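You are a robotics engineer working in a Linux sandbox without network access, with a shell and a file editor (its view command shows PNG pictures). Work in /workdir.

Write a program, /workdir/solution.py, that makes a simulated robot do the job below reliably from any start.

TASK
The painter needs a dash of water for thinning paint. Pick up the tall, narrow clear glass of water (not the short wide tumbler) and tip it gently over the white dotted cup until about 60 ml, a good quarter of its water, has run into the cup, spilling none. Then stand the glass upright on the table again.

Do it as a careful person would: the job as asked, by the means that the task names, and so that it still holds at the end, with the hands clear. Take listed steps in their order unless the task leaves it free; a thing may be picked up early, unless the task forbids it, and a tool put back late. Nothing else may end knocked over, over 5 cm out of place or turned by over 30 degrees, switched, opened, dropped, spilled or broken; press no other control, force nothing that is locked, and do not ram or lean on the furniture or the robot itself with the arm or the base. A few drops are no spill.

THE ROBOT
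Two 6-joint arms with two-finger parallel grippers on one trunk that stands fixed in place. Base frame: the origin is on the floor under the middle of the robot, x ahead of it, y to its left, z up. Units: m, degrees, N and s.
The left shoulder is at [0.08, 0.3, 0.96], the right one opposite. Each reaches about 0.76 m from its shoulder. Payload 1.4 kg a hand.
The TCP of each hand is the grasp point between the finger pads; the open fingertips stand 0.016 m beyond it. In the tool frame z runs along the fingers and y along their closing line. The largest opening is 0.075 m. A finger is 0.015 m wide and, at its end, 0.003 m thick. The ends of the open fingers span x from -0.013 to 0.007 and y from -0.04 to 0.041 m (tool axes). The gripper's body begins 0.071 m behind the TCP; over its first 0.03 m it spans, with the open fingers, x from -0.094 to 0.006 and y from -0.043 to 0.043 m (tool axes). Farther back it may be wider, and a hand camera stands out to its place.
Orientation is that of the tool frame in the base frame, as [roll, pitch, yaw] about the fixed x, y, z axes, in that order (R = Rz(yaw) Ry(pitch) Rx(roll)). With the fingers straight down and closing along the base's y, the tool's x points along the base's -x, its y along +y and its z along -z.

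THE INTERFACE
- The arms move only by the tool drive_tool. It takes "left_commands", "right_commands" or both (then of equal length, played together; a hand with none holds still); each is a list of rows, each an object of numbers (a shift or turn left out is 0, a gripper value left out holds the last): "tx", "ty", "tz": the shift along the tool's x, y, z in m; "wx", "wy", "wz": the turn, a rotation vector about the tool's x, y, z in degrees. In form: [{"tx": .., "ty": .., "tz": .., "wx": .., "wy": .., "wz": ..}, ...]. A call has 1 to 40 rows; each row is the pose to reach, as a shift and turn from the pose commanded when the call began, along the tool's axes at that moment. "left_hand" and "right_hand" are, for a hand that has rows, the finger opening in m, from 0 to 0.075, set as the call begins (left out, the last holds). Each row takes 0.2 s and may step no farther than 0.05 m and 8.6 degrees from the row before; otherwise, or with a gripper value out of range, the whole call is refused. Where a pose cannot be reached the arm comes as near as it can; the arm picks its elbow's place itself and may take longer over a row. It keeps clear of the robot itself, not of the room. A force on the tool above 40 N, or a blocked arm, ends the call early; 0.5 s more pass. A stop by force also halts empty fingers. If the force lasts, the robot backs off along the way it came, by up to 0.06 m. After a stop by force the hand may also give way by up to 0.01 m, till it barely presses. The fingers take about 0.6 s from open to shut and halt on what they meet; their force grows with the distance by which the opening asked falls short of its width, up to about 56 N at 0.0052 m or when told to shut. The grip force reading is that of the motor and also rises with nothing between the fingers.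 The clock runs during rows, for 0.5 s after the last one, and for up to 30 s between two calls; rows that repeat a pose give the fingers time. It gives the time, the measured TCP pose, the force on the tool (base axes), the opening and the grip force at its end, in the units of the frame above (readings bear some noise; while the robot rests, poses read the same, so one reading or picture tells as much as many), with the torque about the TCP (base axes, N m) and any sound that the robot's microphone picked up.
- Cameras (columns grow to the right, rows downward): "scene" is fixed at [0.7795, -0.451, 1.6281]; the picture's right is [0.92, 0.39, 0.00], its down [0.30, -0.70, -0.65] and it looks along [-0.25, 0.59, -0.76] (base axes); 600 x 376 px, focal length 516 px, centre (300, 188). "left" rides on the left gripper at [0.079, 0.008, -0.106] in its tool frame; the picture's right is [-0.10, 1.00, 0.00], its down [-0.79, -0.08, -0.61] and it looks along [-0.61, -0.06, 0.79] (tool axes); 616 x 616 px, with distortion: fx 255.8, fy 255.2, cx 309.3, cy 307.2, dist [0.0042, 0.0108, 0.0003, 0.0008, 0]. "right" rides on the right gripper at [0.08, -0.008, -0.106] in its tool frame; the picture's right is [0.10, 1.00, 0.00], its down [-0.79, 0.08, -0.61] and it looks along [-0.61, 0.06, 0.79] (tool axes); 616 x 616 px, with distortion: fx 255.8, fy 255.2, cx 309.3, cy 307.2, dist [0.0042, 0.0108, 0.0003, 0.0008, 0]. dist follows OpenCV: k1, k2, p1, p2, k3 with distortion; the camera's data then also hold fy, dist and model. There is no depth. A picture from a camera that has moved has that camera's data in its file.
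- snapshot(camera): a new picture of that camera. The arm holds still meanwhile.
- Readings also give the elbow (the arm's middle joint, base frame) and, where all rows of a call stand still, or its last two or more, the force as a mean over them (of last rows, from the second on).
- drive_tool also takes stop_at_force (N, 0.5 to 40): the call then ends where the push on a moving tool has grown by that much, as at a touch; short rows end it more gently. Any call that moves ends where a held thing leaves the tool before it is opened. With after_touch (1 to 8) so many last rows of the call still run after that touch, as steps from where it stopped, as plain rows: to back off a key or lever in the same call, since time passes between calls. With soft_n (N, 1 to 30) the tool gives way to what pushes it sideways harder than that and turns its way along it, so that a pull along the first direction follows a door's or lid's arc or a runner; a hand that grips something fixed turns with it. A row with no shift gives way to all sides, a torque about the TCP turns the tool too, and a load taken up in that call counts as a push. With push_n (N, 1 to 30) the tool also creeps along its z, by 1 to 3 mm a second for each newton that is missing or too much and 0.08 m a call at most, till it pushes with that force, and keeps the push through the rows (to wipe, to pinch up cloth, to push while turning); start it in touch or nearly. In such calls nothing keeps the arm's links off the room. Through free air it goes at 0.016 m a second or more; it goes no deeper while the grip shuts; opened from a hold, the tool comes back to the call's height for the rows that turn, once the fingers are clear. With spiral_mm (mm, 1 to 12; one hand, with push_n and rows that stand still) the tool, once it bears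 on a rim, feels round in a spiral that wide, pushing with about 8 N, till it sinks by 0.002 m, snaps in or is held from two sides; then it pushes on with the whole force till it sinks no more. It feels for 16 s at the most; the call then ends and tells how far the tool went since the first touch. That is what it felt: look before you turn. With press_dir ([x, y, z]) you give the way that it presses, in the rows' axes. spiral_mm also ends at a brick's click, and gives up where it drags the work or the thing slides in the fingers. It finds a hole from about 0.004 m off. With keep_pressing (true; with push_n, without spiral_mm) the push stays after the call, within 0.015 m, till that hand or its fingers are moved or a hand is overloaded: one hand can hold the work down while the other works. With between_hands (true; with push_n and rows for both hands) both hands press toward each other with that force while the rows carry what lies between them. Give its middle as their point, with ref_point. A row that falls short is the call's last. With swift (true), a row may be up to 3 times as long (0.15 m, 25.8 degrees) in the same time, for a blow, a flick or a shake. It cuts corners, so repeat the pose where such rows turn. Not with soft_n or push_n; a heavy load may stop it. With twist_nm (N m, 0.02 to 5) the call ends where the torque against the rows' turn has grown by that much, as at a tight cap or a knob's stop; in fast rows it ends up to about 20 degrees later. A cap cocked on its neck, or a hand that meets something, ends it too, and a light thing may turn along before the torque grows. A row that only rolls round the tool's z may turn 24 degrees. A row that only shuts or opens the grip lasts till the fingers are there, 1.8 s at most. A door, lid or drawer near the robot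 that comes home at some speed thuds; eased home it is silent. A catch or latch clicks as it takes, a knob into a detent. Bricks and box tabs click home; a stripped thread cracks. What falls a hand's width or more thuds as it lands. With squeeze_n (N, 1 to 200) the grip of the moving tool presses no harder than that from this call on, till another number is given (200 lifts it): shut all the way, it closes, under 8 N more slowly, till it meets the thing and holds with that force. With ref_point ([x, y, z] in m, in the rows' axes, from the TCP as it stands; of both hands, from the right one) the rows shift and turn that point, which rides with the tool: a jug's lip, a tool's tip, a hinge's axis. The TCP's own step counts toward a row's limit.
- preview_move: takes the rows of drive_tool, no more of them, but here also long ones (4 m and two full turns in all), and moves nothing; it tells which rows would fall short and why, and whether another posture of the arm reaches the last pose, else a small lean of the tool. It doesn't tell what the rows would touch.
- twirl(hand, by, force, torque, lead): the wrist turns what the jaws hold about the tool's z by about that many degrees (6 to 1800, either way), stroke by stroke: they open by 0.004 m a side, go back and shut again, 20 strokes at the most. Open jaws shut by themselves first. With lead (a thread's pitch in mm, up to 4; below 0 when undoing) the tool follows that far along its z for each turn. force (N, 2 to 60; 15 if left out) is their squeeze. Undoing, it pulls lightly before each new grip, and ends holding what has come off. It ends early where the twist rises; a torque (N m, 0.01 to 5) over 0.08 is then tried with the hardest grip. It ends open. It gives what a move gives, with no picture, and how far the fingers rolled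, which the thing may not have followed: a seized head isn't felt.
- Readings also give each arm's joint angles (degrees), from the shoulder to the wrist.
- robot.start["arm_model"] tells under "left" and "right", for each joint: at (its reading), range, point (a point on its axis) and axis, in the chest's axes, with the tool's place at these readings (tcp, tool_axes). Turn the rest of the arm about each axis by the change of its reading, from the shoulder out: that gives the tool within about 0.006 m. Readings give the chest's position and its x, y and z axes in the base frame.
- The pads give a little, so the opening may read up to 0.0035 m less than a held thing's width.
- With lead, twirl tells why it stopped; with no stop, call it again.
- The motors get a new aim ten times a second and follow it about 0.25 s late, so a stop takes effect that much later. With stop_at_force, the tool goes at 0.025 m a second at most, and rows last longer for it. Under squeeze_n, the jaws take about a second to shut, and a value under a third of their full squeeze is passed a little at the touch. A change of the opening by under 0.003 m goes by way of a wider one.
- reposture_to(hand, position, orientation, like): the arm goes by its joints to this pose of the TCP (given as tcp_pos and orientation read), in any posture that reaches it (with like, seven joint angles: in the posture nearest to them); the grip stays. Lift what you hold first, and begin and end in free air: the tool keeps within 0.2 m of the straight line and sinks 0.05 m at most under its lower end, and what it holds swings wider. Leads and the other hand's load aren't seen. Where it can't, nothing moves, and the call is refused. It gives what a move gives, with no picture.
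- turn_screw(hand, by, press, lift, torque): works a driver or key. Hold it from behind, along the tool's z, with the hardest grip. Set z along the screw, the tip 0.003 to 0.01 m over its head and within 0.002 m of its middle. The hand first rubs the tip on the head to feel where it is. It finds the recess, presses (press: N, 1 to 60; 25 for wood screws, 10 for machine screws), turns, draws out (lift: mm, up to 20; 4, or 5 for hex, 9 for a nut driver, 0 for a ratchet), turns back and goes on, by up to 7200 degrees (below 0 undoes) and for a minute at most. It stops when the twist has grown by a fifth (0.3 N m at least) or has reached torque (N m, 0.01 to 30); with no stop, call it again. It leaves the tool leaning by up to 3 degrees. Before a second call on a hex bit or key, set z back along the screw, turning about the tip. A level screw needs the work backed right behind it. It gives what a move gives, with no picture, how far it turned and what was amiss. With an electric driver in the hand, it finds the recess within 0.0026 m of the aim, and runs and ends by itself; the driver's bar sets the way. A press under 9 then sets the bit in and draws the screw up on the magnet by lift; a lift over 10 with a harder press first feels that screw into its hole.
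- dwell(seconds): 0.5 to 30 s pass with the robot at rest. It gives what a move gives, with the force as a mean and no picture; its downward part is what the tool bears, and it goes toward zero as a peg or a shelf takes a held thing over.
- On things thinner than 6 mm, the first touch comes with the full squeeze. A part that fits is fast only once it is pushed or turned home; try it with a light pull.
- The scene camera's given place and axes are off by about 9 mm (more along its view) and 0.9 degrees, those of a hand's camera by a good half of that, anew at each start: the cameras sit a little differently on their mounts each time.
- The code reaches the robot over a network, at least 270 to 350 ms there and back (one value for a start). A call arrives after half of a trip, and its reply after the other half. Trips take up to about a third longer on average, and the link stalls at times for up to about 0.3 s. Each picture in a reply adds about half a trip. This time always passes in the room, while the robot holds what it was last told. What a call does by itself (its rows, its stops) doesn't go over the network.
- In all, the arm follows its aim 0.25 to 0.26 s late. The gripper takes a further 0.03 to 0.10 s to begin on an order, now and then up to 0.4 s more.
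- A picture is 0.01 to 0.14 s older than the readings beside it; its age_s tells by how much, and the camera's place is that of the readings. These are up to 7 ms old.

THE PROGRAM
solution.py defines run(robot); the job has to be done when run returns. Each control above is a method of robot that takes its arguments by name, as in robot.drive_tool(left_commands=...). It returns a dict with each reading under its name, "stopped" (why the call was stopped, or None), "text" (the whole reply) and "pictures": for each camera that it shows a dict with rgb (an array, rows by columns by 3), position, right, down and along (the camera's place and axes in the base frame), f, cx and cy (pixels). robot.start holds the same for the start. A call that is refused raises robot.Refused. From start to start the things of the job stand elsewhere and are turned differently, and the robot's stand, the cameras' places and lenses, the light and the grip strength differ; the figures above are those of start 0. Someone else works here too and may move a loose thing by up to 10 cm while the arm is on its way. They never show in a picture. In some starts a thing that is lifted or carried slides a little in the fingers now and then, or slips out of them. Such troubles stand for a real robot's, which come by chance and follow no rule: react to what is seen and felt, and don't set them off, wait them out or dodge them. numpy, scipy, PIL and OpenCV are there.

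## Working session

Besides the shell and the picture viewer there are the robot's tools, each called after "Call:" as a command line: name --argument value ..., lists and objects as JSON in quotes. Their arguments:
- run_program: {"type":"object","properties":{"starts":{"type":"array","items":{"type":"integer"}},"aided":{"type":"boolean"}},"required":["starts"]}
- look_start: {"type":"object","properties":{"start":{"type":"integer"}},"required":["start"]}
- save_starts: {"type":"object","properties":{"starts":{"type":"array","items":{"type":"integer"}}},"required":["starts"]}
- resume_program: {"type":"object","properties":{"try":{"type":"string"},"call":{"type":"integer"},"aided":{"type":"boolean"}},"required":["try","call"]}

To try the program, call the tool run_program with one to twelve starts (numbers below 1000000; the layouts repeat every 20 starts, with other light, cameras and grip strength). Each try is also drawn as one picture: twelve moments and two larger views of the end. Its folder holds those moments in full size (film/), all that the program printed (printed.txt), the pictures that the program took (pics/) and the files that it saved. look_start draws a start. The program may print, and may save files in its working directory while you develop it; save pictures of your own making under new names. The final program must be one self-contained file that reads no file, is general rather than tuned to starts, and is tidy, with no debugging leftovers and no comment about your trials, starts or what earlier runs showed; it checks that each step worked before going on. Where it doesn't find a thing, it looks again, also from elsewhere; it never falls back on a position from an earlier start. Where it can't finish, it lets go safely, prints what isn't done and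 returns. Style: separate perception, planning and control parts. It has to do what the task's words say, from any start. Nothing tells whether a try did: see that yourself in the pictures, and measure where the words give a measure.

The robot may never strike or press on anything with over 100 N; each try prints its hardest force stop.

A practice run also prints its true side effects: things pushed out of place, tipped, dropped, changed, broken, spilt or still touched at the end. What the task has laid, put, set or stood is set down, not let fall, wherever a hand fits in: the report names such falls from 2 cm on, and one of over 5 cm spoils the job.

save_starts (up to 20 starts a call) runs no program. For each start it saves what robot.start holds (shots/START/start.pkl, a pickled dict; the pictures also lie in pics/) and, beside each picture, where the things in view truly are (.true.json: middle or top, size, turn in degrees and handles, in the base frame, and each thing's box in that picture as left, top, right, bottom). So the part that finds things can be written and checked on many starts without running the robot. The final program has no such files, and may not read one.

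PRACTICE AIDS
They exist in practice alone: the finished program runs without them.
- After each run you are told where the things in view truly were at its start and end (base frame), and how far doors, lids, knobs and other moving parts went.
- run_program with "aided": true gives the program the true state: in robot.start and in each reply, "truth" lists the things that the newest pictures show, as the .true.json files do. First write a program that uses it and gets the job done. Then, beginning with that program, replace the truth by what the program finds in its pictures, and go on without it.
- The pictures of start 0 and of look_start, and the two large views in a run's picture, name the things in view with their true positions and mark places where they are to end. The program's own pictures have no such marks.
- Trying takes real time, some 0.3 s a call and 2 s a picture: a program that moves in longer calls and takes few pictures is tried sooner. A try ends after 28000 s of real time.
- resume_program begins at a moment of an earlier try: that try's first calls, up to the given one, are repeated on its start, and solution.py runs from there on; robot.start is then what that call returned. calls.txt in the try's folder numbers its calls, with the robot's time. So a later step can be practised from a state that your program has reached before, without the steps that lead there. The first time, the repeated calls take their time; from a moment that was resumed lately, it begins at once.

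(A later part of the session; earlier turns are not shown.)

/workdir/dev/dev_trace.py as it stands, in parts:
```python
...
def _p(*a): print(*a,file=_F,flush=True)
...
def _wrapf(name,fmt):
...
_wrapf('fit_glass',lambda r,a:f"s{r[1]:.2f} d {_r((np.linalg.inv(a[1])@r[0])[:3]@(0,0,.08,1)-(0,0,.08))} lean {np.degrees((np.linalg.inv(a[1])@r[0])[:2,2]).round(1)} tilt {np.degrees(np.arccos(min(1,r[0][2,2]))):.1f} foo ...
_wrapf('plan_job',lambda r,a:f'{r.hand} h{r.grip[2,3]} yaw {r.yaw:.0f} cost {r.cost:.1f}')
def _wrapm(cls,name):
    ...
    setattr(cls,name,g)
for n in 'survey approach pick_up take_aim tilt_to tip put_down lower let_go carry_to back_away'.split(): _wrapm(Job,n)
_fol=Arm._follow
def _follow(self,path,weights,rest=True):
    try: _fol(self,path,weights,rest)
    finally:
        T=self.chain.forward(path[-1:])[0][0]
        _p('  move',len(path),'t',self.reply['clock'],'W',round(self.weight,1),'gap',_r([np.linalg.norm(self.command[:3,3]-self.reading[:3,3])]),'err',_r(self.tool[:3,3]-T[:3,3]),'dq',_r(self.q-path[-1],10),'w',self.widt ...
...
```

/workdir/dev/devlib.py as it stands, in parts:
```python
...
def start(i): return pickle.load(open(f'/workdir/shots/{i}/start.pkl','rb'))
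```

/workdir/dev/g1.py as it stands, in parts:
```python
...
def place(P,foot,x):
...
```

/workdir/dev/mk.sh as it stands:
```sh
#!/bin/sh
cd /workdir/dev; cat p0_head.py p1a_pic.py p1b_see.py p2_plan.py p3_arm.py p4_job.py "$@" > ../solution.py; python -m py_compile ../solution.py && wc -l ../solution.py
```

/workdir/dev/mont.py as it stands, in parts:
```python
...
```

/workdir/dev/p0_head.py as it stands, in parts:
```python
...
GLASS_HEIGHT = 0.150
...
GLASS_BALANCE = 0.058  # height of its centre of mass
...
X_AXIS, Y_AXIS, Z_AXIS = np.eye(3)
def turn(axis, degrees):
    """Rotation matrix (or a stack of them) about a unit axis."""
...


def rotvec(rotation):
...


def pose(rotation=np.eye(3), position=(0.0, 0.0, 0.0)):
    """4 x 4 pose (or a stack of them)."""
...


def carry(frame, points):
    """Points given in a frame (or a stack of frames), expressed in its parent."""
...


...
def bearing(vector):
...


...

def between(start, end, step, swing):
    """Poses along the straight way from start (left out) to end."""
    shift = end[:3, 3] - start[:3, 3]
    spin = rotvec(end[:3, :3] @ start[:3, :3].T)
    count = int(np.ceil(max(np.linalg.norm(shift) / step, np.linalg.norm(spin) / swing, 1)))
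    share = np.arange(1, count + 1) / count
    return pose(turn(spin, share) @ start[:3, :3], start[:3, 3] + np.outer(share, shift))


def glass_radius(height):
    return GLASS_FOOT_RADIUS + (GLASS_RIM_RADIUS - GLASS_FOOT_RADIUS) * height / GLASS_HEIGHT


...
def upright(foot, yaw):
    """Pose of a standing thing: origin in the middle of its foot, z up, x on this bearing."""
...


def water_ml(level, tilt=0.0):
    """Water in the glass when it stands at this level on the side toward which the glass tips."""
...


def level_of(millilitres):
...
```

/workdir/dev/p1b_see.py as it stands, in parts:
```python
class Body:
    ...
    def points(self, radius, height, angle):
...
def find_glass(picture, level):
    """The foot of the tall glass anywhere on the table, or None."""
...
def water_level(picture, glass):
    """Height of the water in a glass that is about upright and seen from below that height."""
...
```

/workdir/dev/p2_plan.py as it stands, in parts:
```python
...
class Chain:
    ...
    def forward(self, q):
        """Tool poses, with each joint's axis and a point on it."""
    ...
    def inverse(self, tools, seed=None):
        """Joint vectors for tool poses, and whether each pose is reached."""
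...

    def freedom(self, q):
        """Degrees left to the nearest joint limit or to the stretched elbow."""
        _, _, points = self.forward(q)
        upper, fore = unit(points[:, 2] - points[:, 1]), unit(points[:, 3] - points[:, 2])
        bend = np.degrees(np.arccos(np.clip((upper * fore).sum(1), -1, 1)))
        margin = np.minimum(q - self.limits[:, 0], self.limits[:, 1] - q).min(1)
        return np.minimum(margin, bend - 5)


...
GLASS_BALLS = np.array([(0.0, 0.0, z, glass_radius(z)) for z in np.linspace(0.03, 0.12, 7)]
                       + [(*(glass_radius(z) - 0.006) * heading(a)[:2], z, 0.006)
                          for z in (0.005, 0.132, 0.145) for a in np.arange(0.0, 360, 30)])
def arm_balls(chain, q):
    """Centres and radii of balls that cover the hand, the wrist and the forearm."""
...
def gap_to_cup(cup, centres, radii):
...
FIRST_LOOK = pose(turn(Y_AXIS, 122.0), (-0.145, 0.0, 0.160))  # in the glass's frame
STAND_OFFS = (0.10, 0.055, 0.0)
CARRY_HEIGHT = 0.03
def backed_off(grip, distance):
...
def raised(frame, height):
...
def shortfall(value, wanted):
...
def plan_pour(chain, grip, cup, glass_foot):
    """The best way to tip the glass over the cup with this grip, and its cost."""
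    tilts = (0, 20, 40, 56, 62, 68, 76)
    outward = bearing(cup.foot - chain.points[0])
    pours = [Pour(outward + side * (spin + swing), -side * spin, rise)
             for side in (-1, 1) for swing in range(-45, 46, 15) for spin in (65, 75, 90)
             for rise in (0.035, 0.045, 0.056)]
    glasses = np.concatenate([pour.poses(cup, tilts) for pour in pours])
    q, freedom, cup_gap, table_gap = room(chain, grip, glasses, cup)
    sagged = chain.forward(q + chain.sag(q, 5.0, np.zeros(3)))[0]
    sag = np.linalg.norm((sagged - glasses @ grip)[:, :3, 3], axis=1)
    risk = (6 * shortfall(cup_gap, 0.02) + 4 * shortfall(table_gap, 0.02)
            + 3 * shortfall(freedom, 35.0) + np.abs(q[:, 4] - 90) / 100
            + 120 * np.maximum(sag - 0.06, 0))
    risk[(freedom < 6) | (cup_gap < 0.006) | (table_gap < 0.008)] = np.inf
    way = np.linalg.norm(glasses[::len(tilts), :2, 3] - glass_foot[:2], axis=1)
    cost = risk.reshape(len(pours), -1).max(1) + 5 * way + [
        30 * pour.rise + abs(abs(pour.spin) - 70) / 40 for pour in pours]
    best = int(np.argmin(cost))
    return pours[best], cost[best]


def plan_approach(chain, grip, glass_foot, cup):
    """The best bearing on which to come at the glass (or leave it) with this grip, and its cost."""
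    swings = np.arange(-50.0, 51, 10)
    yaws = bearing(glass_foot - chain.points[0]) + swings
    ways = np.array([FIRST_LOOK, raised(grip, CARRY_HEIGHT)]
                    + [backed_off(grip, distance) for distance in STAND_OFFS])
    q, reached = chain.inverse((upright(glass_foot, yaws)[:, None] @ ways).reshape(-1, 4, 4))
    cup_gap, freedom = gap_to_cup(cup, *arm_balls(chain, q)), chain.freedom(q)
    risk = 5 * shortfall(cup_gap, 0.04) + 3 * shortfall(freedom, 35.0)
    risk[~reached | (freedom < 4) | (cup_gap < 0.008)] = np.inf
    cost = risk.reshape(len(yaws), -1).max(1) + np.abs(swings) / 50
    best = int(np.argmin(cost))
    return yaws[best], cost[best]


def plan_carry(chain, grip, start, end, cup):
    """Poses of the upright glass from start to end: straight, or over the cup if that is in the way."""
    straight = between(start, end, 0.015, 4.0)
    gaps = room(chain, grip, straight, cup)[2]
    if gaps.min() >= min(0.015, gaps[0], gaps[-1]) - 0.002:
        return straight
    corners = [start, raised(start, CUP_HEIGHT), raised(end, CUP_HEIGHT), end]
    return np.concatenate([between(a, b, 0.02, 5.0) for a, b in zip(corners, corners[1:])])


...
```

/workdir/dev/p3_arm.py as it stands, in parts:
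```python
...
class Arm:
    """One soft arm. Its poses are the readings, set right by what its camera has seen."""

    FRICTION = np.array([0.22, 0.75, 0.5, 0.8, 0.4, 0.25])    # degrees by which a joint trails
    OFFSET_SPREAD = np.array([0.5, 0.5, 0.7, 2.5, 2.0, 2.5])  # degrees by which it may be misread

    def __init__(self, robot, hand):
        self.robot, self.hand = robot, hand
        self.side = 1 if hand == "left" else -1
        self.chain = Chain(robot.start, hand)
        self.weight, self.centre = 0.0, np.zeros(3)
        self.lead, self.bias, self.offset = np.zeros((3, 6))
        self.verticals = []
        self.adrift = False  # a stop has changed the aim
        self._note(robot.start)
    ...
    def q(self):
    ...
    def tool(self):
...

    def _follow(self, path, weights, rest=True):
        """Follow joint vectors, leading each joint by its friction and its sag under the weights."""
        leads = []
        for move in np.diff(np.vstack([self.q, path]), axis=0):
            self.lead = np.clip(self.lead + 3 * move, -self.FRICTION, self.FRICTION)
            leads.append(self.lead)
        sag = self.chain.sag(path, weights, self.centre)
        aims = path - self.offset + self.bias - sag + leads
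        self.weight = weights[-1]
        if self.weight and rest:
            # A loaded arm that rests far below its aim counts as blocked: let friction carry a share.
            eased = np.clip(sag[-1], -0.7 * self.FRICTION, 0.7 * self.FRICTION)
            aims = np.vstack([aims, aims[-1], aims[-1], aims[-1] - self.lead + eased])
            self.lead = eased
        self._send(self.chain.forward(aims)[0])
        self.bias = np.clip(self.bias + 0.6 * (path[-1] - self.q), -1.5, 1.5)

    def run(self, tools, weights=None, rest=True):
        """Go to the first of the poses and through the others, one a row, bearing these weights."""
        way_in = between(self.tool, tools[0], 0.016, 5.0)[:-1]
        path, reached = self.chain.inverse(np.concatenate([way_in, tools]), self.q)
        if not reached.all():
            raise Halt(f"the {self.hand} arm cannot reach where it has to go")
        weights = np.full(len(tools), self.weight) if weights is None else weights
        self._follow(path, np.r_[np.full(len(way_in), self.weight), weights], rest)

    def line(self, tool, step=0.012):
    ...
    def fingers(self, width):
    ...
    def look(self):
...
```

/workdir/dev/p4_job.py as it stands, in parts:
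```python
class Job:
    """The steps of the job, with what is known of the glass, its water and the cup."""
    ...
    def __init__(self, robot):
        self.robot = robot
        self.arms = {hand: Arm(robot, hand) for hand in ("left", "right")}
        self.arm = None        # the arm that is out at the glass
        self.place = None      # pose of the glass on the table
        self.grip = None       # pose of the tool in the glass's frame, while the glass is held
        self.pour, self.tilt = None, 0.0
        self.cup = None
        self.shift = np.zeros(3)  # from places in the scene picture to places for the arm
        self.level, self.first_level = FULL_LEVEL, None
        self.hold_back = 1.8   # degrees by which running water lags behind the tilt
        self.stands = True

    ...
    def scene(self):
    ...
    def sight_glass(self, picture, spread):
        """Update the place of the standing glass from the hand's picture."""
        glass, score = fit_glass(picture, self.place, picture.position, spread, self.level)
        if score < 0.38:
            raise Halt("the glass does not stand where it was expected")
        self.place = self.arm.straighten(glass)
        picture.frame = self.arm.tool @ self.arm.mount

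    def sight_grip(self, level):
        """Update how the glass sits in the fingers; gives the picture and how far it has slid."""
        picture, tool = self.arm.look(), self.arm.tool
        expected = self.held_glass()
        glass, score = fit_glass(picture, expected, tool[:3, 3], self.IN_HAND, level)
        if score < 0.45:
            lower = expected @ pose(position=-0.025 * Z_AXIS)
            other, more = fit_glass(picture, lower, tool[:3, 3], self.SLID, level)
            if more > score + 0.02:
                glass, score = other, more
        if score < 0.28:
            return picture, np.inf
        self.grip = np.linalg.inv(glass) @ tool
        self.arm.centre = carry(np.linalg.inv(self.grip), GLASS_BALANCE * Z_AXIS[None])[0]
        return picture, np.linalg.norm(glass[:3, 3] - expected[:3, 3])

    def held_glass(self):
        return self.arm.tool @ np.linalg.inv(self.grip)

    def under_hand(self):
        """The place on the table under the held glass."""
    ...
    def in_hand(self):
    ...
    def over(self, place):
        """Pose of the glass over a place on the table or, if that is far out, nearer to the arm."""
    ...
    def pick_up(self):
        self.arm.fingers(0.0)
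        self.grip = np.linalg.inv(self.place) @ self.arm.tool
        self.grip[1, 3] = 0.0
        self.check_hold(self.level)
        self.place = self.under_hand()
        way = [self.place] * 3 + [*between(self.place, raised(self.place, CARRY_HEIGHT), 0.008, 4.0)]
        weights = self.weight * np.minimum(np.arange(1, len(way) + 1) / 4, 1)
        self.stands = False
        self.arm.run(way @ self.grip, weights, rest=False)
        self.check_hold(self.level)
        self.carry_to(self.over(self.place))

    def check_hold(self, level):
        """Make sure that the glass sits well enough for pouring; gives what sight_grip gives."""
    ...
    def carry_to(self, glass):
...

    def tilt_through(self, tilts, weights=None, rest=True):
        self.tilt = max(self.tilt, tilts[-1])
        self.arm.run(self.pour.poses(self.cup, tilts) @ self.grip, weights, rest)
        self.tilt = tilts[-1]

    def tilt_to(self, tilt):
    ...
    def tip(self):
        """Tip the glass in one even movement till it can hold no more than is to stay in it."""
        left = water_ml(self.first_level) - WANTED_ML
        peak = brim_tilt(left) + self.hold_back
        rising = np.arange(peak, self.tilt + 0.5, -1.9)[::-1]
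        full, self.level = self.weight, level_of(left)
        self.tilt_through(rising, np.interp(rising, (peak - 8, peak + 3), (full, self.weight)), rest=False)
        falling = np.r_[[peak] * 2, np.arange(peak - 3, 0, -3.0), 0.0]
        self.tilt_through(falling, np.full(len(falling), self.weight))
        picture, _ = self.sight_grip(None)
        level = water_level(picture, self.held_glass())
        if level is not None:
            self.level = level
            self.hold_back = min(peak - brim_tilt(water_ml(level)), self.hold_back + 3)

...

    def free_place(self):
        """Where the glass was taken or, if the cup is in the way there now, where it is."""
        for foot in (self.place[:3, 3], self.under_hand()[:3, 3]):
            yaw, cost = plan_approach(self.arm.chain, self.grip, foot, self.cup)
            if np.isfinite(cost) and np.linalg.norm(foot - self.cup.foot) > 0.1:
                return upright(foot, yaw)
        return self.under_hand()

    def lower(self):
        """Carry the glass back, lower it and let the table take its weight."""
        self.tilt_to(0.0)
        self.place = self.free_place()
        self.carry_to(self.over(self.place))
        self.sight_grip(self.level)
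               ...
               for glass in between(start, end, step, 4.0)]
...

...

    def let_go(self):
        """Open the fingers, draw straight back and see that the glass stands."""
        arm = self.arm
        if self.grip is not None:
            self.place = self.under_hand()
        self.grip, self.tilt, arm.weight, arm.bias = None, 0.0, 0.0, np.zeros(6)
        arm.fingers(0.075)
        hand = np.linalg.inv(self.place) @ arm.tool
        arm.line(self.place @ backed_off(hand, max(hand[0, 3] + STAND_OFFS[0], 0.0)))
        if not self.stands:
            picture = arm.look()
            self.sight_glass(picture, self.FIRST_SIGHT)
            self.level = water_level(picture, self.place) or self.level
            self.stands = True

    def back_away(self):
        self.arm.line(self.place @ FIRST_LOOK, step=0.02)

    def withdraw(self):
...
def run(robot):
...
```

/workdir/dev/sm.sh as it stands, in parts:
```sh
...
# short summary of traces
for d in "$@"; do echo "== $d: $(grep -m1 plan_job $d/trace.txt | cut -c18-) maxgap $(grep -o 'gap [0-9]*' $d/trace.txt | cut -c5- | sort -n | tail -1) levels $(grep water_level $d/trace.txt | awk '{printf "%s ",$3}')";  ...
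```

```bash
cd /workdir/dev; python3 - <<'E'
s=open('p3_arm.py').read()
s=s.replace('''    def _follow(self, path, weights, rest=True):''','''    def _follow(self, path, weights):''')
s=s.replace('''        if self.weight and rest:
            # A loaded arm that rests far below its aim counts as blocked: let friction carry a share.
            eased = np.clip(sag[-1], -0.7 * self.FRICTION, 0.7 * self.FRICTION)
''','''        if self.weight:
            # A loaded arm that rests far below its aim counts as blocked: let friction carry a share.
            share = np.interp(self.chain.droop(path[-1:], self.weight)[0], (0.05, 0.065), (0.7, 1.2))
            eased = np.clip(sag[-1], -share * self.FRICTION, share * self.FRICTION) * self.LIFTING
''')
s=s.replace('''            aims = np.vstack([aims, aims[-1], aims[-1], aims[-1] - self.lead + eased])
            self.lead = eased
''','''            eased += self.lead * ~self.LIFTING
            aims = np.vstack([aims, aims[-1], aims[-1], aims[-1] - self.lead + eased])
            self.lead = eased
''')
s=s.replace('''            eased = np.clip(sag[-1], -share * self.FRICTION, share * self.FRICTION) * self.LIFTING
            eased += self.lead * ~self.LIFTING
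''','''            eased = np.where(self.LIFTING, share * self.FRICTION * np.sign(sag[-1]), self.lead)
''')
s=s.replace('''may be misread
''','''may be misread
    LIFTING = np.array([False, True, True, True, False, False])  # the joints that bear a load
''')
s=s.replace('''    def run(self, tools, weights=None, rest=True):''','''    def run(self, tools, weights=None):''')
s=s.replace('''np.full(len(way_in), self.weight), weights], rest)''','''np.full(len(way_in), self.weight), weights])''')
open('p3_arm.py','w').write(s)

s=open('p2_plan.py').read()
s=s.replace('''    def freedom(self, q):''','''    def droop(self, q, weight):
        """How far the tool sinks under a weight (N)."""
        sunk = self.forward(q + self.sag(q, weight, np.zeros(3)))[0]
        return np.linalg.norm((sunk - self.forward(q)[0])[:, :3, 3], axis=1)

    def freedom(self, q):''')
s=s.replace('''    sagged = chain.forward(q + chain.sag(q, 5.0, np.zeros(3)))[0]
    sag = np.linalg.norm((sagged - glasses @ grip)[:, :3, 3], axis=1)
''','')
s=s.replace("120 * np.maximum(sag - 0.06, 0))","120 * np.maximum(chain.droop(q, 5.0) - 0.06, 0))")
open('p2_plan.py','w').write(s)

s=open('p4_job.py').read()
s=s.replace("if score < 0.38:","if score < 0.26:")
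s=s.replace('''        way = [self.place] * 3 + [*between(self.place, raised(self.place, CARRY_HEIGHT), 0.008, 4.0)]
        weights = self.weight * np.minimum(np.arange(1, len(way) + 1) / 4, 1)
        self.stands = False
        self.arm.run(way @ self.grip, weights, rest=False)
        self.check_hold(self.level)
        self.carry_to(self.over(self.place))
''','''        up = raised(self.place, CARRY_HEIGHT)
        way = np.concatenate([[self.place] * 3, between(self.place, up, 0.008, 4.0), [up],
                              between(up, self.over(self.place), 0.015, 4.0)])
        self.stands = False
        self.arm.run(way @ self.grip, self.weight * np.minimum(np.arange(1, len(way) + 1) / 4, 1))
        self.check_hold(self.level)
''')
s=s.replace("def tilt_through(self, tilts, weights=None, rest=True):","def tilt_through(self, tilts, weights=None):").replace("@ self.grip, weights, rest)","@ self.grip, weights)").replace(", rest=False)",")")
a=s.index('    def let_go(self):');b=s.index('    def back_away(self):')
s=s[:a]+'''    def let_go(self):
        """Open the fingers, draw straight back and see that the glass stands."""
        arm, was_held = self.arm, self.in_hand()
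        if was_held:
            self.place = self.under_hand()
        elif self.grip is not None:
            self.place = upright(np.r_[arm.tool[:2, 3], self.place[2, 3]], bearing(arm.tool[:3, 2]))
        self.grip, self.tilt, arm.weight, arm.bias = None, 0.0, 0.0, np.zeros(6)
        arm.fingers(0.075)
        hand = np.linalg.inv(self.place) @ arm.tool
        arm.line(self.place @ backed_off(hand, max(hand[0, 3] + STAND_OFFS[0], 0.0)))
        if was_held:
            picture = arm.look()
            self.sight_glass(picture, self.FIRST_SIGHT)
            self.level = water_level(picture, self.place) or self.level
            self.stands = True

'''+s[b:]
s=s.replace('''        self.arm = None

    def attempt''','''        self.arm = None
        self.stands = self.stands or find_glass(self.scene(), self.level) is not None

    def attempt''')
open('p4_job.py','w').write(s)
s=open('dev_trace.py').read()
s=s.replace("weights,rest=True","weights").replace("weights,rest)","weights)")
s=s.replace("_wrapf('plan_job'","_pp=plan_pour\n_wrapf('plan_job'")
s=s.replace("for n in 'survey","""_tip=Job.tip
def _t(self): _p('POUR',round(self.pour.direction),self.pour.spin,self.pour.rise,'q',self.arm.q.round().astype(int).tolist());return _tip(self)
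Job.tip=_t
for n in 'survey""")
open('dev_trace.py','w').write(s)
E
cat > e7.py <<'E'

def _tipx(self):
    for t in (56,60,63,65,67,69,71,69,65,60,52,60,65,69,71,73,65,52):
        self.level=level_of(min(water_ml(self.level),water_ml(GLASS_HEIGHT,t)))
        w=self.weight;n=int(np.ceil(abs(t-self.tilt)/2));self.tilt_through(np.linspace(self.tilt,t,n+1)[1:],np.full(n,w))
        self.arm.look()
    self.tilt_to(0.0)
    picture, _ = self.sight_grip(None)
    self.level=water_level(picture, self.held_glass())
Job.tip=_tipx
E
./mk.sh dev_trace.py e7.py
```

```text
1217 ../solution.py
```

Call:
run_program --starts '[35,28]' --aided true

```text
start 35: the program ran to its end; ended at 146 s after 72 calls; force stops 0; side effects: none; picture: runs/013_start35/film.png
truly, at the start (base frame, m): tall glass middle [0.625, -0.195, 0.835], turned 85.0 degrees; dotted coffee cup middle [0.626, 0.006, 0.798], turned -43.0 degrees; painting table top [0.87, 0.2, 0.76], turned -90.0 degrees; title card middle [0.725, -0.375, 0.762], its own corners [[0.685, -0.313, 0.76], [0.689, -0.44, 0.76], [0.765, -0.437, 0.76], [0.761, -0.31, 0.76]], 100% lying open; eraser middle [0.75, -0.27, 0.766], turned -164.0 degrees; daisy sketch card middle [0.74, -0.185, 0.762], its own corners [[0.691, -0.144, 0.76], [0.684, -0.217, 0.76], [0.789, -0.226, 0.76], [0.795, -0.153, 0.76]], 100% lying open; plum paint marker middle [0.794, 0.263, 0.767], turned -125.0 degrees; ink pad middle [0.76, -0.525, 0.768], turned -90.0 degrees; white paint marker middle [0.808, 0.249, 0.768], turned -155.0 degrees; plum marker cap middle [0.813, 0.307, 0.769], turned -126.0 degrees; blank watercolour card middle [0.75, 0.535, 0.761], its own corners [[0.695, 0.568, 0.76], [0.7, 0.495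, 0.76], [0.805, 0.502, 0.76], [0.8, 0.576, 0.76]], 100% lying open; white marker cap middle [0.825, 0.294, 0.769], turned -155.0 degrees
truly, at the end (base frame, m): tall glass middle [0.623, -0.196, 0.835], turned 66.0 degrees; dotted coffee cup middle [0.626, 0.006, 0.798], turned -43.0 degrees; daisy sketch card middle [0.74, -0.185, 0.762], its own corners [[0.691, -0.144, 0.76], [0.684, -0.217, 0.76], [0.789, -0.226, 0.76], [0.795, -0.153, 0.76]], 100% lying open; eraser middle [0.75, -0.27, 0.766], turned -164.0 degrees; title card middle [0.725, -0.375, 0.762], its own corners [[0.685, -0.313, 0.76], [0.689, -0.44, 0.76], [0.765, -0.437, 0.76], [0.761, -0.31, 0.76]], 100% lying open; paper test strip middle [0.812, 0.019, 0.761], its own corners [[0.799, 0.098, 0.76], [0.804, -0.06, 0.76], [0.826, -0.059, 0.76], [0.82, 0.098, 0.76]], 100% lying open; drawing pencil middle [0.84, -0.33, 0.764], turned -78.0 degrees
About 101 ml have left the glass.

start 28: the program ran to its end; ended at 153 s after 70 calls; force stops 0; side effects: none; picture: runs/013_start28/film.png
truly, at the start (base frame, m): tall glass middle [0.708, 0.026, 0.835], turned 103.0 degrees; dotted coffee cup middle [0.58, 0.212, 0.798], turned -142.0 degrees; painting table top [0.82, 0.25, 0.76], turned -90.0 degrees; title card middle [0.675, -0.325, 0.762], its own corners [[0.635, -0.263, 0.76], [0.639, -0.39, 0.76], [0.715, -0.387, 0.76], [0.711, -0.26, 0.76]], 100% lying open; eraser middle [0.7, -0.22, 0.766], turned -164.0 degrees; daisy sketch card middle [0.69, -0.135, 0.762], its own corners [[0.641, -0.094, 0.76], [0.634, -0.167, 0.76], [0.739, -0.176, 0.76], [0.745, -0.103, 0.76]], 100% lying open; plum paint marker middle [0.744, 0.313, 0.767], turned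 -125.0 degrees; ink pad middle [0.71, -0.475, 0.768], turned -90.0 degrees; white paint marker middle [0.758, 0.299, 0.768], turned -155.0 degrees; plum marker cap middle [0.763, 0.357, 0.769], turned -126.0 degrees; white marker cap middle [0.775, 0.344, 0.769], turned -155.0 degrees; stained backing sheet middle [0.776, 0.28, 0.76], its own corners [[0.666, 0.385, 0.76], [0.644, 0.205, 0.761], [0.887, 0.175, 0.761], [0.909, 0.356, 0.76]], 100% lying open; pink marker cap middle [0.778, 0.211, 0.768], turned 147.0 degrees; drawing pencil middle [0.79, -0.28, 0.764], turned -78.0 degrees; dark blue marker cap middle [0.792, 0.428, 0.767], turned -37.0 degrees; blank watercolour card middle [0.7, 0.585, 0.761], its own corners [[0.645, 0.618, 0.76], [0.65, 0.545, 0.76], [0.755, 0.552, 0.76], [0.75, 0.626, 0.76]], 100% lying open
truly, at the end (base frame, m): tall glass middle [0.706, 0.028, 0.835], turned 106.0 degrees; dotted coffee cup middle [0.58, 0.212, 0.798], turned -142.0 degrees; painting table top [0.82, 0.25, 0.76], turned -90.0 degrees; paper test strip middle [0.762, 0.069, 0.761], its own corners [[0.749, 0.148, 0.76], [0.754, -0.01, 0.76], [0.776, -0.009, 0.76], [0.77, 0.148, 0.76]], 100% lying open; daisy sketch card middle [0.69, -0.135, 0.762], its own corners [[0.641, -0.094, 0.76], [0.634, -0.167, 0.76], [0.739, -0.176, 0.76], [0.745, -0.103, 0.76]], 100% lying open; pink paint marker middle [0.806, 0.161, 0.766], turned -110.0 degrees; pink marker cap middle [0.778, 0.211, 0.768], turned 147.0 degrees; yellow paint marker middle [0.843, 0.106, 0.767], turned -123.0 degrees; orange paint marker middle [0.848, 0.056, 0.767], turned -123.0 degrees; white paint marker middle [0.758, 0.299, 0.768], turned -155.0 degrees; plum paint marker middle [0.744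, 0.313, 0.767], turned -125.0 degrees; gold marker cap middle [0.852, -0.046, 0.768], turned -124.0 degrees; stained backing sheet middle [0.776, 0.28, 0.76], its own corners [[0.666, 0.385, 0.76], [0.644, 0.205, 0.761], [0.887, 0.175, 0.761], [0.909, 0.356, 0.76]], 100% lying open; eraser middle [0.7, -0.22, 0.766], turned -164.0 degrees; red paint marker middle [0.875, 0.125, 0.767], turned -126.0 degrees; orange marker cap middle [0.874, 0.097, 0.767], turned -123.0 degrees
About 91 ml have left the glass.
```

```bash
cd /workdir; for s in 35 28; do grep -E "POUR|TILT|pic .*(left|right)" runs/013_start$s/trace.txt | sed -E 's/err.*dq/dq/; s/w 0.0[0-9]*//; s/dott.*//' | sed -n '/POUR/,$p' | paste - - | tr -s ' ' | cut -c1-190; done; grep -o 'gap [0-9]*' runs/013_start28/trace.txt | tr '\n' ' ' | sed 's/gap//g'; grep -E "foot" runs/011_start35/trace.txt | grep -E "tilt (3|5)" | cut -c1-150
```

```text
 5  4  7  9  54  36  52  53  53  55  54  54  51  46  45  45  47  44  45  46  42  42  43  43  46  41  28  42  7  10  9     fit_glass 0.50 s0.50 d 0,0,-1 lean [-1.7  0.2] tilt 34.2 foot 651,-152,816
    fit_glass 0.47 s0.47 d 0,0,1 lean [1.5 0.2] tilt 52.9 foot 644,-148,841
    fit_glass 0.52 s0.52 d 0,0,0 lean [-0.1 -0.1] tilt 34.5 foot 691,-144,811
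    fit_glass 0.49 s0.50 d 3,0,-1 lean [ 1.4 -0.7] tilt 51.7 foot 690,-137,846
```

```bash
cd /workdir; for s in 35 28; do sed -n '/^tip/,/^put_down/p' runs/013_start$s/trace.txt | grep -E "TILT" | sed -E 's/.*dq/dq/; s/w 0.0[0-9]*//' | tr -s ' ' | cut -c1-190; echo; done; python3 dev/mont.py 4 0.62 $(for n in 14 16 17 18 19 20 21 22; do echo runs/013_start35/v${n}_right.png; done)
```

```text
(no output)
```

View /tmp/a.png

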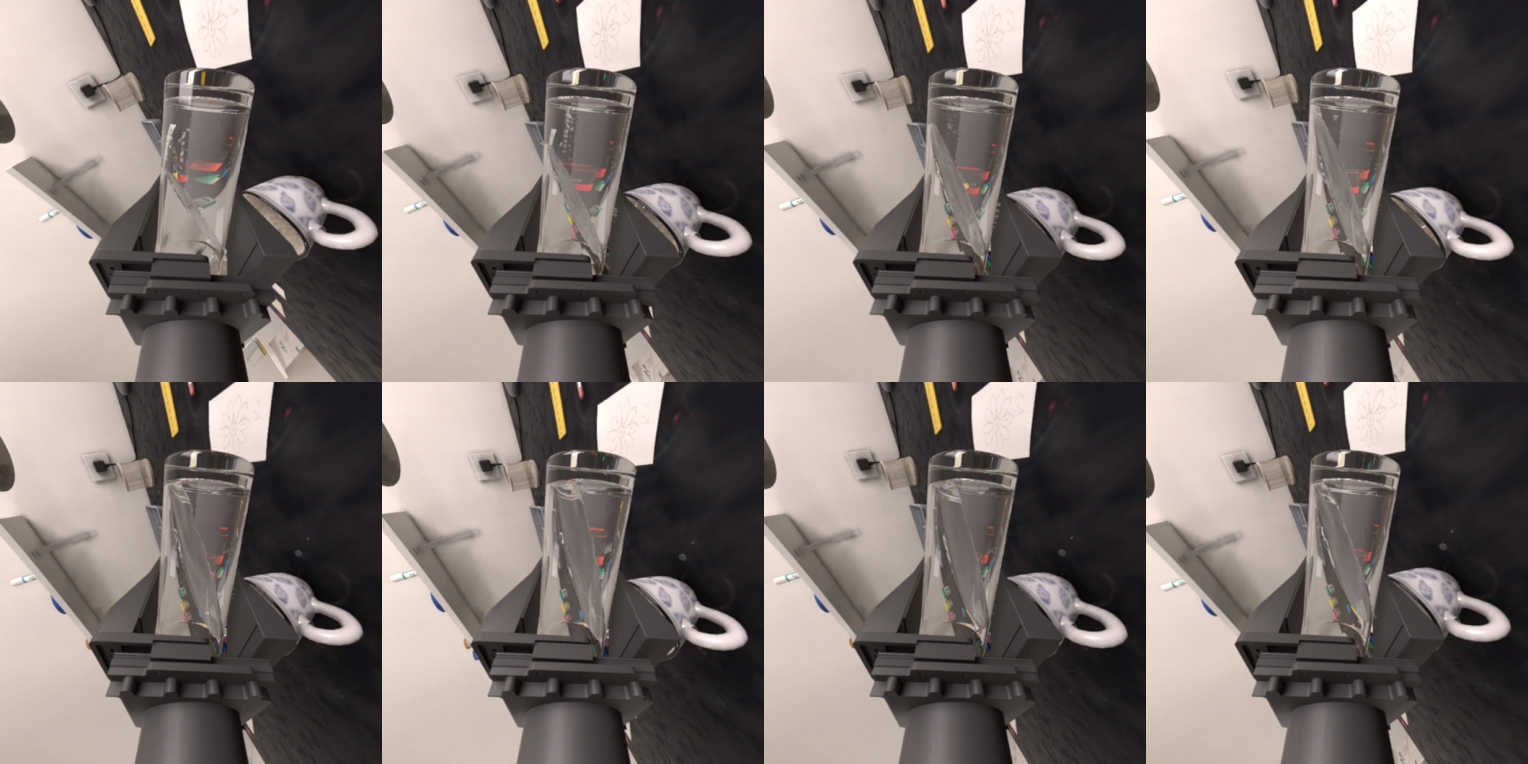

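```bash
cd /workdir; for s in 35 28; do grep -E "TILT" runs/013_start$s/trace.txt | sed -E 's/.*dq/dq/; s/w 0.0[0-9]*//;s/TILT want [0-9.]*//' | tr -s ' ' | tr '\n' ';' ; echo; grep fit_glass runs/013_start$s/trace.txt | sed -E 's/ +fit_glass [0-9.]* //' | cut -c1-80; done
```

```text
dq -1,-3,-3,3,2,1 est 34.9 true 35 ;dq -1,2,-4,1,1,0 est 52.0 true 52 ;dq 0,-1,0,1,0,0 est 56.0 true 57 ;dq 0,1,0,0,-2,-1 est 60.0 true 61 ;dq 0,2,-3,3,1,2 est 63.0 true 64 ;dq 0,-1,5,0,1,0 est 65.3 true 66 ;dq 1,-2,1,0,-1,-2 est 67.1 true 68 ;dq 0,-3,3,4,-2,3 est 68.8 true 70 ;dq -1,0,-1,1,0,0 est 71.0 true 72 ;dq -1,6,0,-7,-1,1 est 68.9 true 70 ;dq -1,7,-4,2,3,0 est 65.4 true 66 ;dq -1,0,2,2,-3,0 est 60.0 true 61 ;dq 0,0,-3,-4,-1,-1 est 51.8 true 53 ;dq 1,-6,-1,1,-2,1 est 59.6 true 60 ;dq 0,-3,1,0,3,-2 est 65.2 true 66 ;dq 1,0,-2,4,1,2 est 68.9 true 70 ;dq 0,-4,10,-9,0,-2 est 71.1 true 72 ;dq 0,2,2,4,-1,2 est 73.1 true 74 ;dq 0,6,-1,-3,1,1 est 65.1 true 66 ;dq 0,4,-4,0,1,-2 est 52.2 true 53 ;
s0.57 d -4,20,1 lean [-1.2 -0.8] tilt 1.4 foot 624,-192,761
s0.40 d 4,0,-1 lean [-0.1  0.5] tilt 0.5 foot 623,-197,754
s0.39 d 1,-3,0 lean [ 0. -0.] tilt 0.0 foot 624,-201,753
s0.46 d 1,0,1 lean [-0.7  0.1] tilt 0.7 foot 626,-200,754
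s0.52 d 1,2,2 lean [1.1 0.4] tilt 1.2 foot 623,-197,755
s0.55 d -1,0,2 lean [ 0.4 -0.2] tilt 0.5 foot 623,-198,756
s0.57 d 0,0,0 lean [-0.4 -0.1] tilt 0.1 foot 619,-197,784
s0.57 d 0,0,0 lean [-0.1 -0. ] tilt 0.2 foot 646,-113,786
s0.55 d -1,0,0 lean [ 0.3 -0.1] tilt 35.0 foot 649,-151,820
s0.49 d 1,0,-1 lean [-1.  -0.3] tilt 51.3 foot 650,-148,840
s0.56 d -1,0,1 lean [0.8 0.4] tilt 0.6 foot 645,-120,793
s0.51 d 1,0,0 lean [-0.6 -0.5] tilt 0.5 foot 623,-198,783
s0.53 d -1,0,1 lean [1.1 0.4] tilt 0.7 foot 620,-198,757
s0.41 d 4,2,-2 lean [-0.3  2. ] tilt 2.0 foot 624,-199,754
dq 0,4,0,1,0,1 est 34.8 true 35 ;dq 1,0,0,2,0,0 est 51.9 true 52 ;dq 0,3,-2,0,0,1 est 56.0 true 56 ;dq 0,3,0,-1,-2,-1 est 59.9 true 60 ;dq -1,2,-3,2,0,2 est 63.1 true 63 ;dq 0,-1,1,3,-1,-1 est 64.8 true 65 ;dq 1,-3,1,1,3,-1 est 66.9 true 67 ;dq 1,-4,0,-1,1,2 est 69.3 true 70 ;dq -1,-2,1,-1,-2,-1 est 71.0 true 71 ;dq 2,0,2,-4,6,-1 est 68.8 true 69 ;dq -1,3,-1,0,-2,-2 est 64.8 true 65 ;dq 0,0,-3,1,2,-1 est 59.9 true 60 ;dq 0,-2,1,2,1,1 est 52.0 true 52 ;dq -2,0,1,-2,-6,0 est 60.3 true 61 ;dq 1,-2,0,-4,2,0 est 65.1 true 65 ;dq -1,-1,-1,0,-3,0 est 69.2 true 70 ;dq 1,1,1,-3,2,0 est 71.0 true 71 ;dq -1,1,2,0,0,0 est 72.9 true 73 ;dq 2,3,-1,5,6,0 est 64.6 true 65 ;dq 0,-3,-2,3,0,0 est 52.1 true 52 ;
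s0.49 d 1,6,8 lean [-1.5 -0.8] tilt 1.7 foot 710,23,768
s0.38 d 4,2,-1 lean [ 0.3 -0.4] tilt 0.5 foot 705,24,758
s0.42 d 0,0,1 lean [-0.4 -0.1] tilt 0.4 foot 707,24,760
s0.48 d 0,0,2 lean [0.4 0. ] tilt 0.4 foot 706,25,761
s0.51 d 0,0,0 lean [ 0.6 -0. ] tilt 0.6 foot 706,24,762
s0.51 d 1,0,0 lean [ 0.5 -0.1] tilt 1.1 foot 624,42,783
s0.48 d 0,0,0 lean [-0.1  0.2] tilt 0.3 foot 598,64,796
s0.49 d 0,0,0 lean [-0.2  0.2] tilt 34.9 foot 600,29,817
s0.44 d 0,0,0 lean [-0.3 -0.3] tilt 51.6 foot 606,38,842
s0.44 d 0,0,25 lean [-0.3 -0.3] tilt 51.6 foot 606,38,842
s0.51 d 0,0,0 lean [0.4 0.2] tilt 0.9 foot 600,63,791
s0.53 d 0,0,0 lean [-0. -0.] tilt 0.2 foot 625,42,791
s0.54 d -2,0,0 lean [0.2 0. ] tilt 0.1 foot 705,26,762
s0.38 d -1,-4,-2 lean [ 0.3 -0.4] tilt 0.5 foot 702,23,760
```

```bash
cd /workdir/dev; python3 - <<'E'
s=open('p0_head.py').read()
a=s.index('def between(');b=s.index('def glass_radius')
s=s[:a]+'''def blend(start, end, share):
    """The pose (or poses) at this share of the straight way from start to end."""
    spin = rotvec(end[:3, :3] @ start[:3, :3].T)
    return pose(turn(spin, share) @ start[:3, :3],
                start[:3, 3] + np.multiply.outer(share, end[:3, 3] - start[:3, 3]))


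def between(start, end, step, swing):
    """Poses from start (left out) to end, no farther apart than this step and this turn."""
    shift = np.linalg.norm(end[:3, 3] - start[:3, 3])
    spin = np.linalg.norm(rotvec(end[:3, :3] @ start[:3, :3].T))
    count = int(np.ceil(max(shift / step, spin / swing, 1)))
    return blend(start, end, np.arange(1, count + 1) / count)


'''+s[b:]
open('p0_head.py','w').write(s)

s=open('p2_plan.py').read()
a=s.index('def plan_approach(');b=s.index('def plan_carry')
s=s[:a]+'''def approach_risk(chain, grip, places, cup):
    """The risk of coming at (or leaving) the glass in each of these poses; infinite if it can't be done."""
    ways = np.array([FIRST_LOOK, raised(grip, CARRY_HEIGHT)]
                    + [backed_off(grip, distance) for distance in STAND_OFFS])
    q, reached = chain.inverse((places[:, None] @ ways).reshape(-1, 4, 4))
    cup_gap, freedom = gap_to_cup(cup, *arm_balls(chain, q)), chain.freedom(q)
    risk = 5 * shortfall(cup_gap, 0.04) + 3 * shortfall(freedom, 35.0)
    risk[~reached | (freedom < 4) | (cup_gap < 0.008)] = np.inf
    return risk.reshape(len(places), -1).max(1)


def plan_approach(chain, grip, glass_foot, cup):
    """The best bearing on which to come at the glass with this grip, and its cost."""
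    swings = np.arange(-50.0, 51, 10)
    yaws = bearing(glass_foot - chain.points[0]) + swings
    cost = approach_risk(chain, grip, upright(glass_foot, yaws), cup) + np.abs(swings) / 50
    best = int(np.argmin(cost))
    return yaws[best], cost[best]


def plan_return(chain, grip, place, under_hand, cup):
    """Where to stand the glass: as it stood or, if the cup is in the way now, otherwise near by."""
    places = [place] + [upright(foot, plan_approach(chain, grip, foot, cup)[0])
                        for foot in (place[:3, 3], under_hand[:3, 3])]
    risks = approach_risk(chain, grip, np.array(places), cup)
    return next((place for place, risk in zip(places, risks) if np.isfinite(risk)
                 and gap_to_cup(cup, carry(place, GLASS_BALLS[:, :3]), GLASS_BALLS[:, 3]) > 0.015), under_hand)


'''+s[b:]
open('p2_plan.py','w').write(s)

s=open('p4_job.py').read()
a=s.index('    def free_place(self):');b=s.index('    def lower(self):')
s=s[:a]+s[b:]
s=s.replace("self.place = self.free_place()","self.place = plan_return(self.arm.chain, self.grip, self.place, self.under_hand(), self.cup)")
s=s.replace('''        self.grip = np.linalg.inv(glass) @ tool
        self.arm.centre = carry(np.linalg.inv(self.grip), GLASS_BALANCE * Z_AXIS[None])[0]
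        return picture, np.linalg.norm(glass[:3, 3] - expected[:3, 3])
''','''        grip = np.linalg.inv(glass) @ tool
        slid = np.linalg.norm(grip[:3, 3] - self.grip[:3, 3])
        worth = 0.1 if level is None else 1.0  # a tipped glass shows its outline less clearly
        self.grip_sights = worth + (self.grip_sights if slid < 0.005 else 0.0)
        self.grip = blend(self.grip, grip, worth / self.grip_sights)
        self.arm.centre = carry(np.linalg.inv(self.grip), GLASS_BALANCE * Z_AXIS[None])[0]
        return picture, slid
''')
s=s.replace('''        self.grip[1, 3] = 0.0
''','''        self.grip[1, 3], self.grip_sights = 0.0, 1.0
''')
s=s.replace('''        self.pour, self.tilt = None, 0.0
''','''        self.grip_sights = 0.0  # how many sights that pose is the mean of
        self.pour, self.tilt = None, 0.0
''')
a=s.index('        full, self.level = self.weight');b=s.index('        picture, _ = self.sight_grip(None)')
s=s[:a]+'''        tilts = np.r_[rising, [peak] * 7, np.arange(peak - 3, 40, -3.0)]
        full, self.level = self.weight, level_of(left)
        rows = np.arange(len(tilts)) - len(rising)
        self.tilt_through(tilts, np.interp(rows, (-5, 3), (full, self.weight)))
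        self.tilt_to(0.0)
'''+s[b:]
s=s.replace("self.hold_back = 1.8 ","self.hold_back = 1.6 ")
open('p4_job.py','w').write(s)
E
./mk.sh dev_trace.py; cat > sm.sh <<'E'
#!/bin/bash
# short summary of traces
for d in "$@"; do t=$d/trace.txt; echo "== $d: $(grep -m1 plan_job $t | cut -c18-) | maxgap $(grep -o 'gap [0-9]*' $t | cut -c5- | sort -n | tail -1) | minfit $(grep -o ' s0\.[0-9]*' $t | cut -c3- | sort -n | head -1) cup $(grep fit_cup $t | awk '{printf "%s:%s ",$2,$4}')| levels $(grep water_level $t | awk '{printf "%s ",$3}')"; grep -E "PRINT|POUR" $t | cut -c1-170 | tr '\n' ' '; echo; done
E
```

```text
1225 ../solution.py
```

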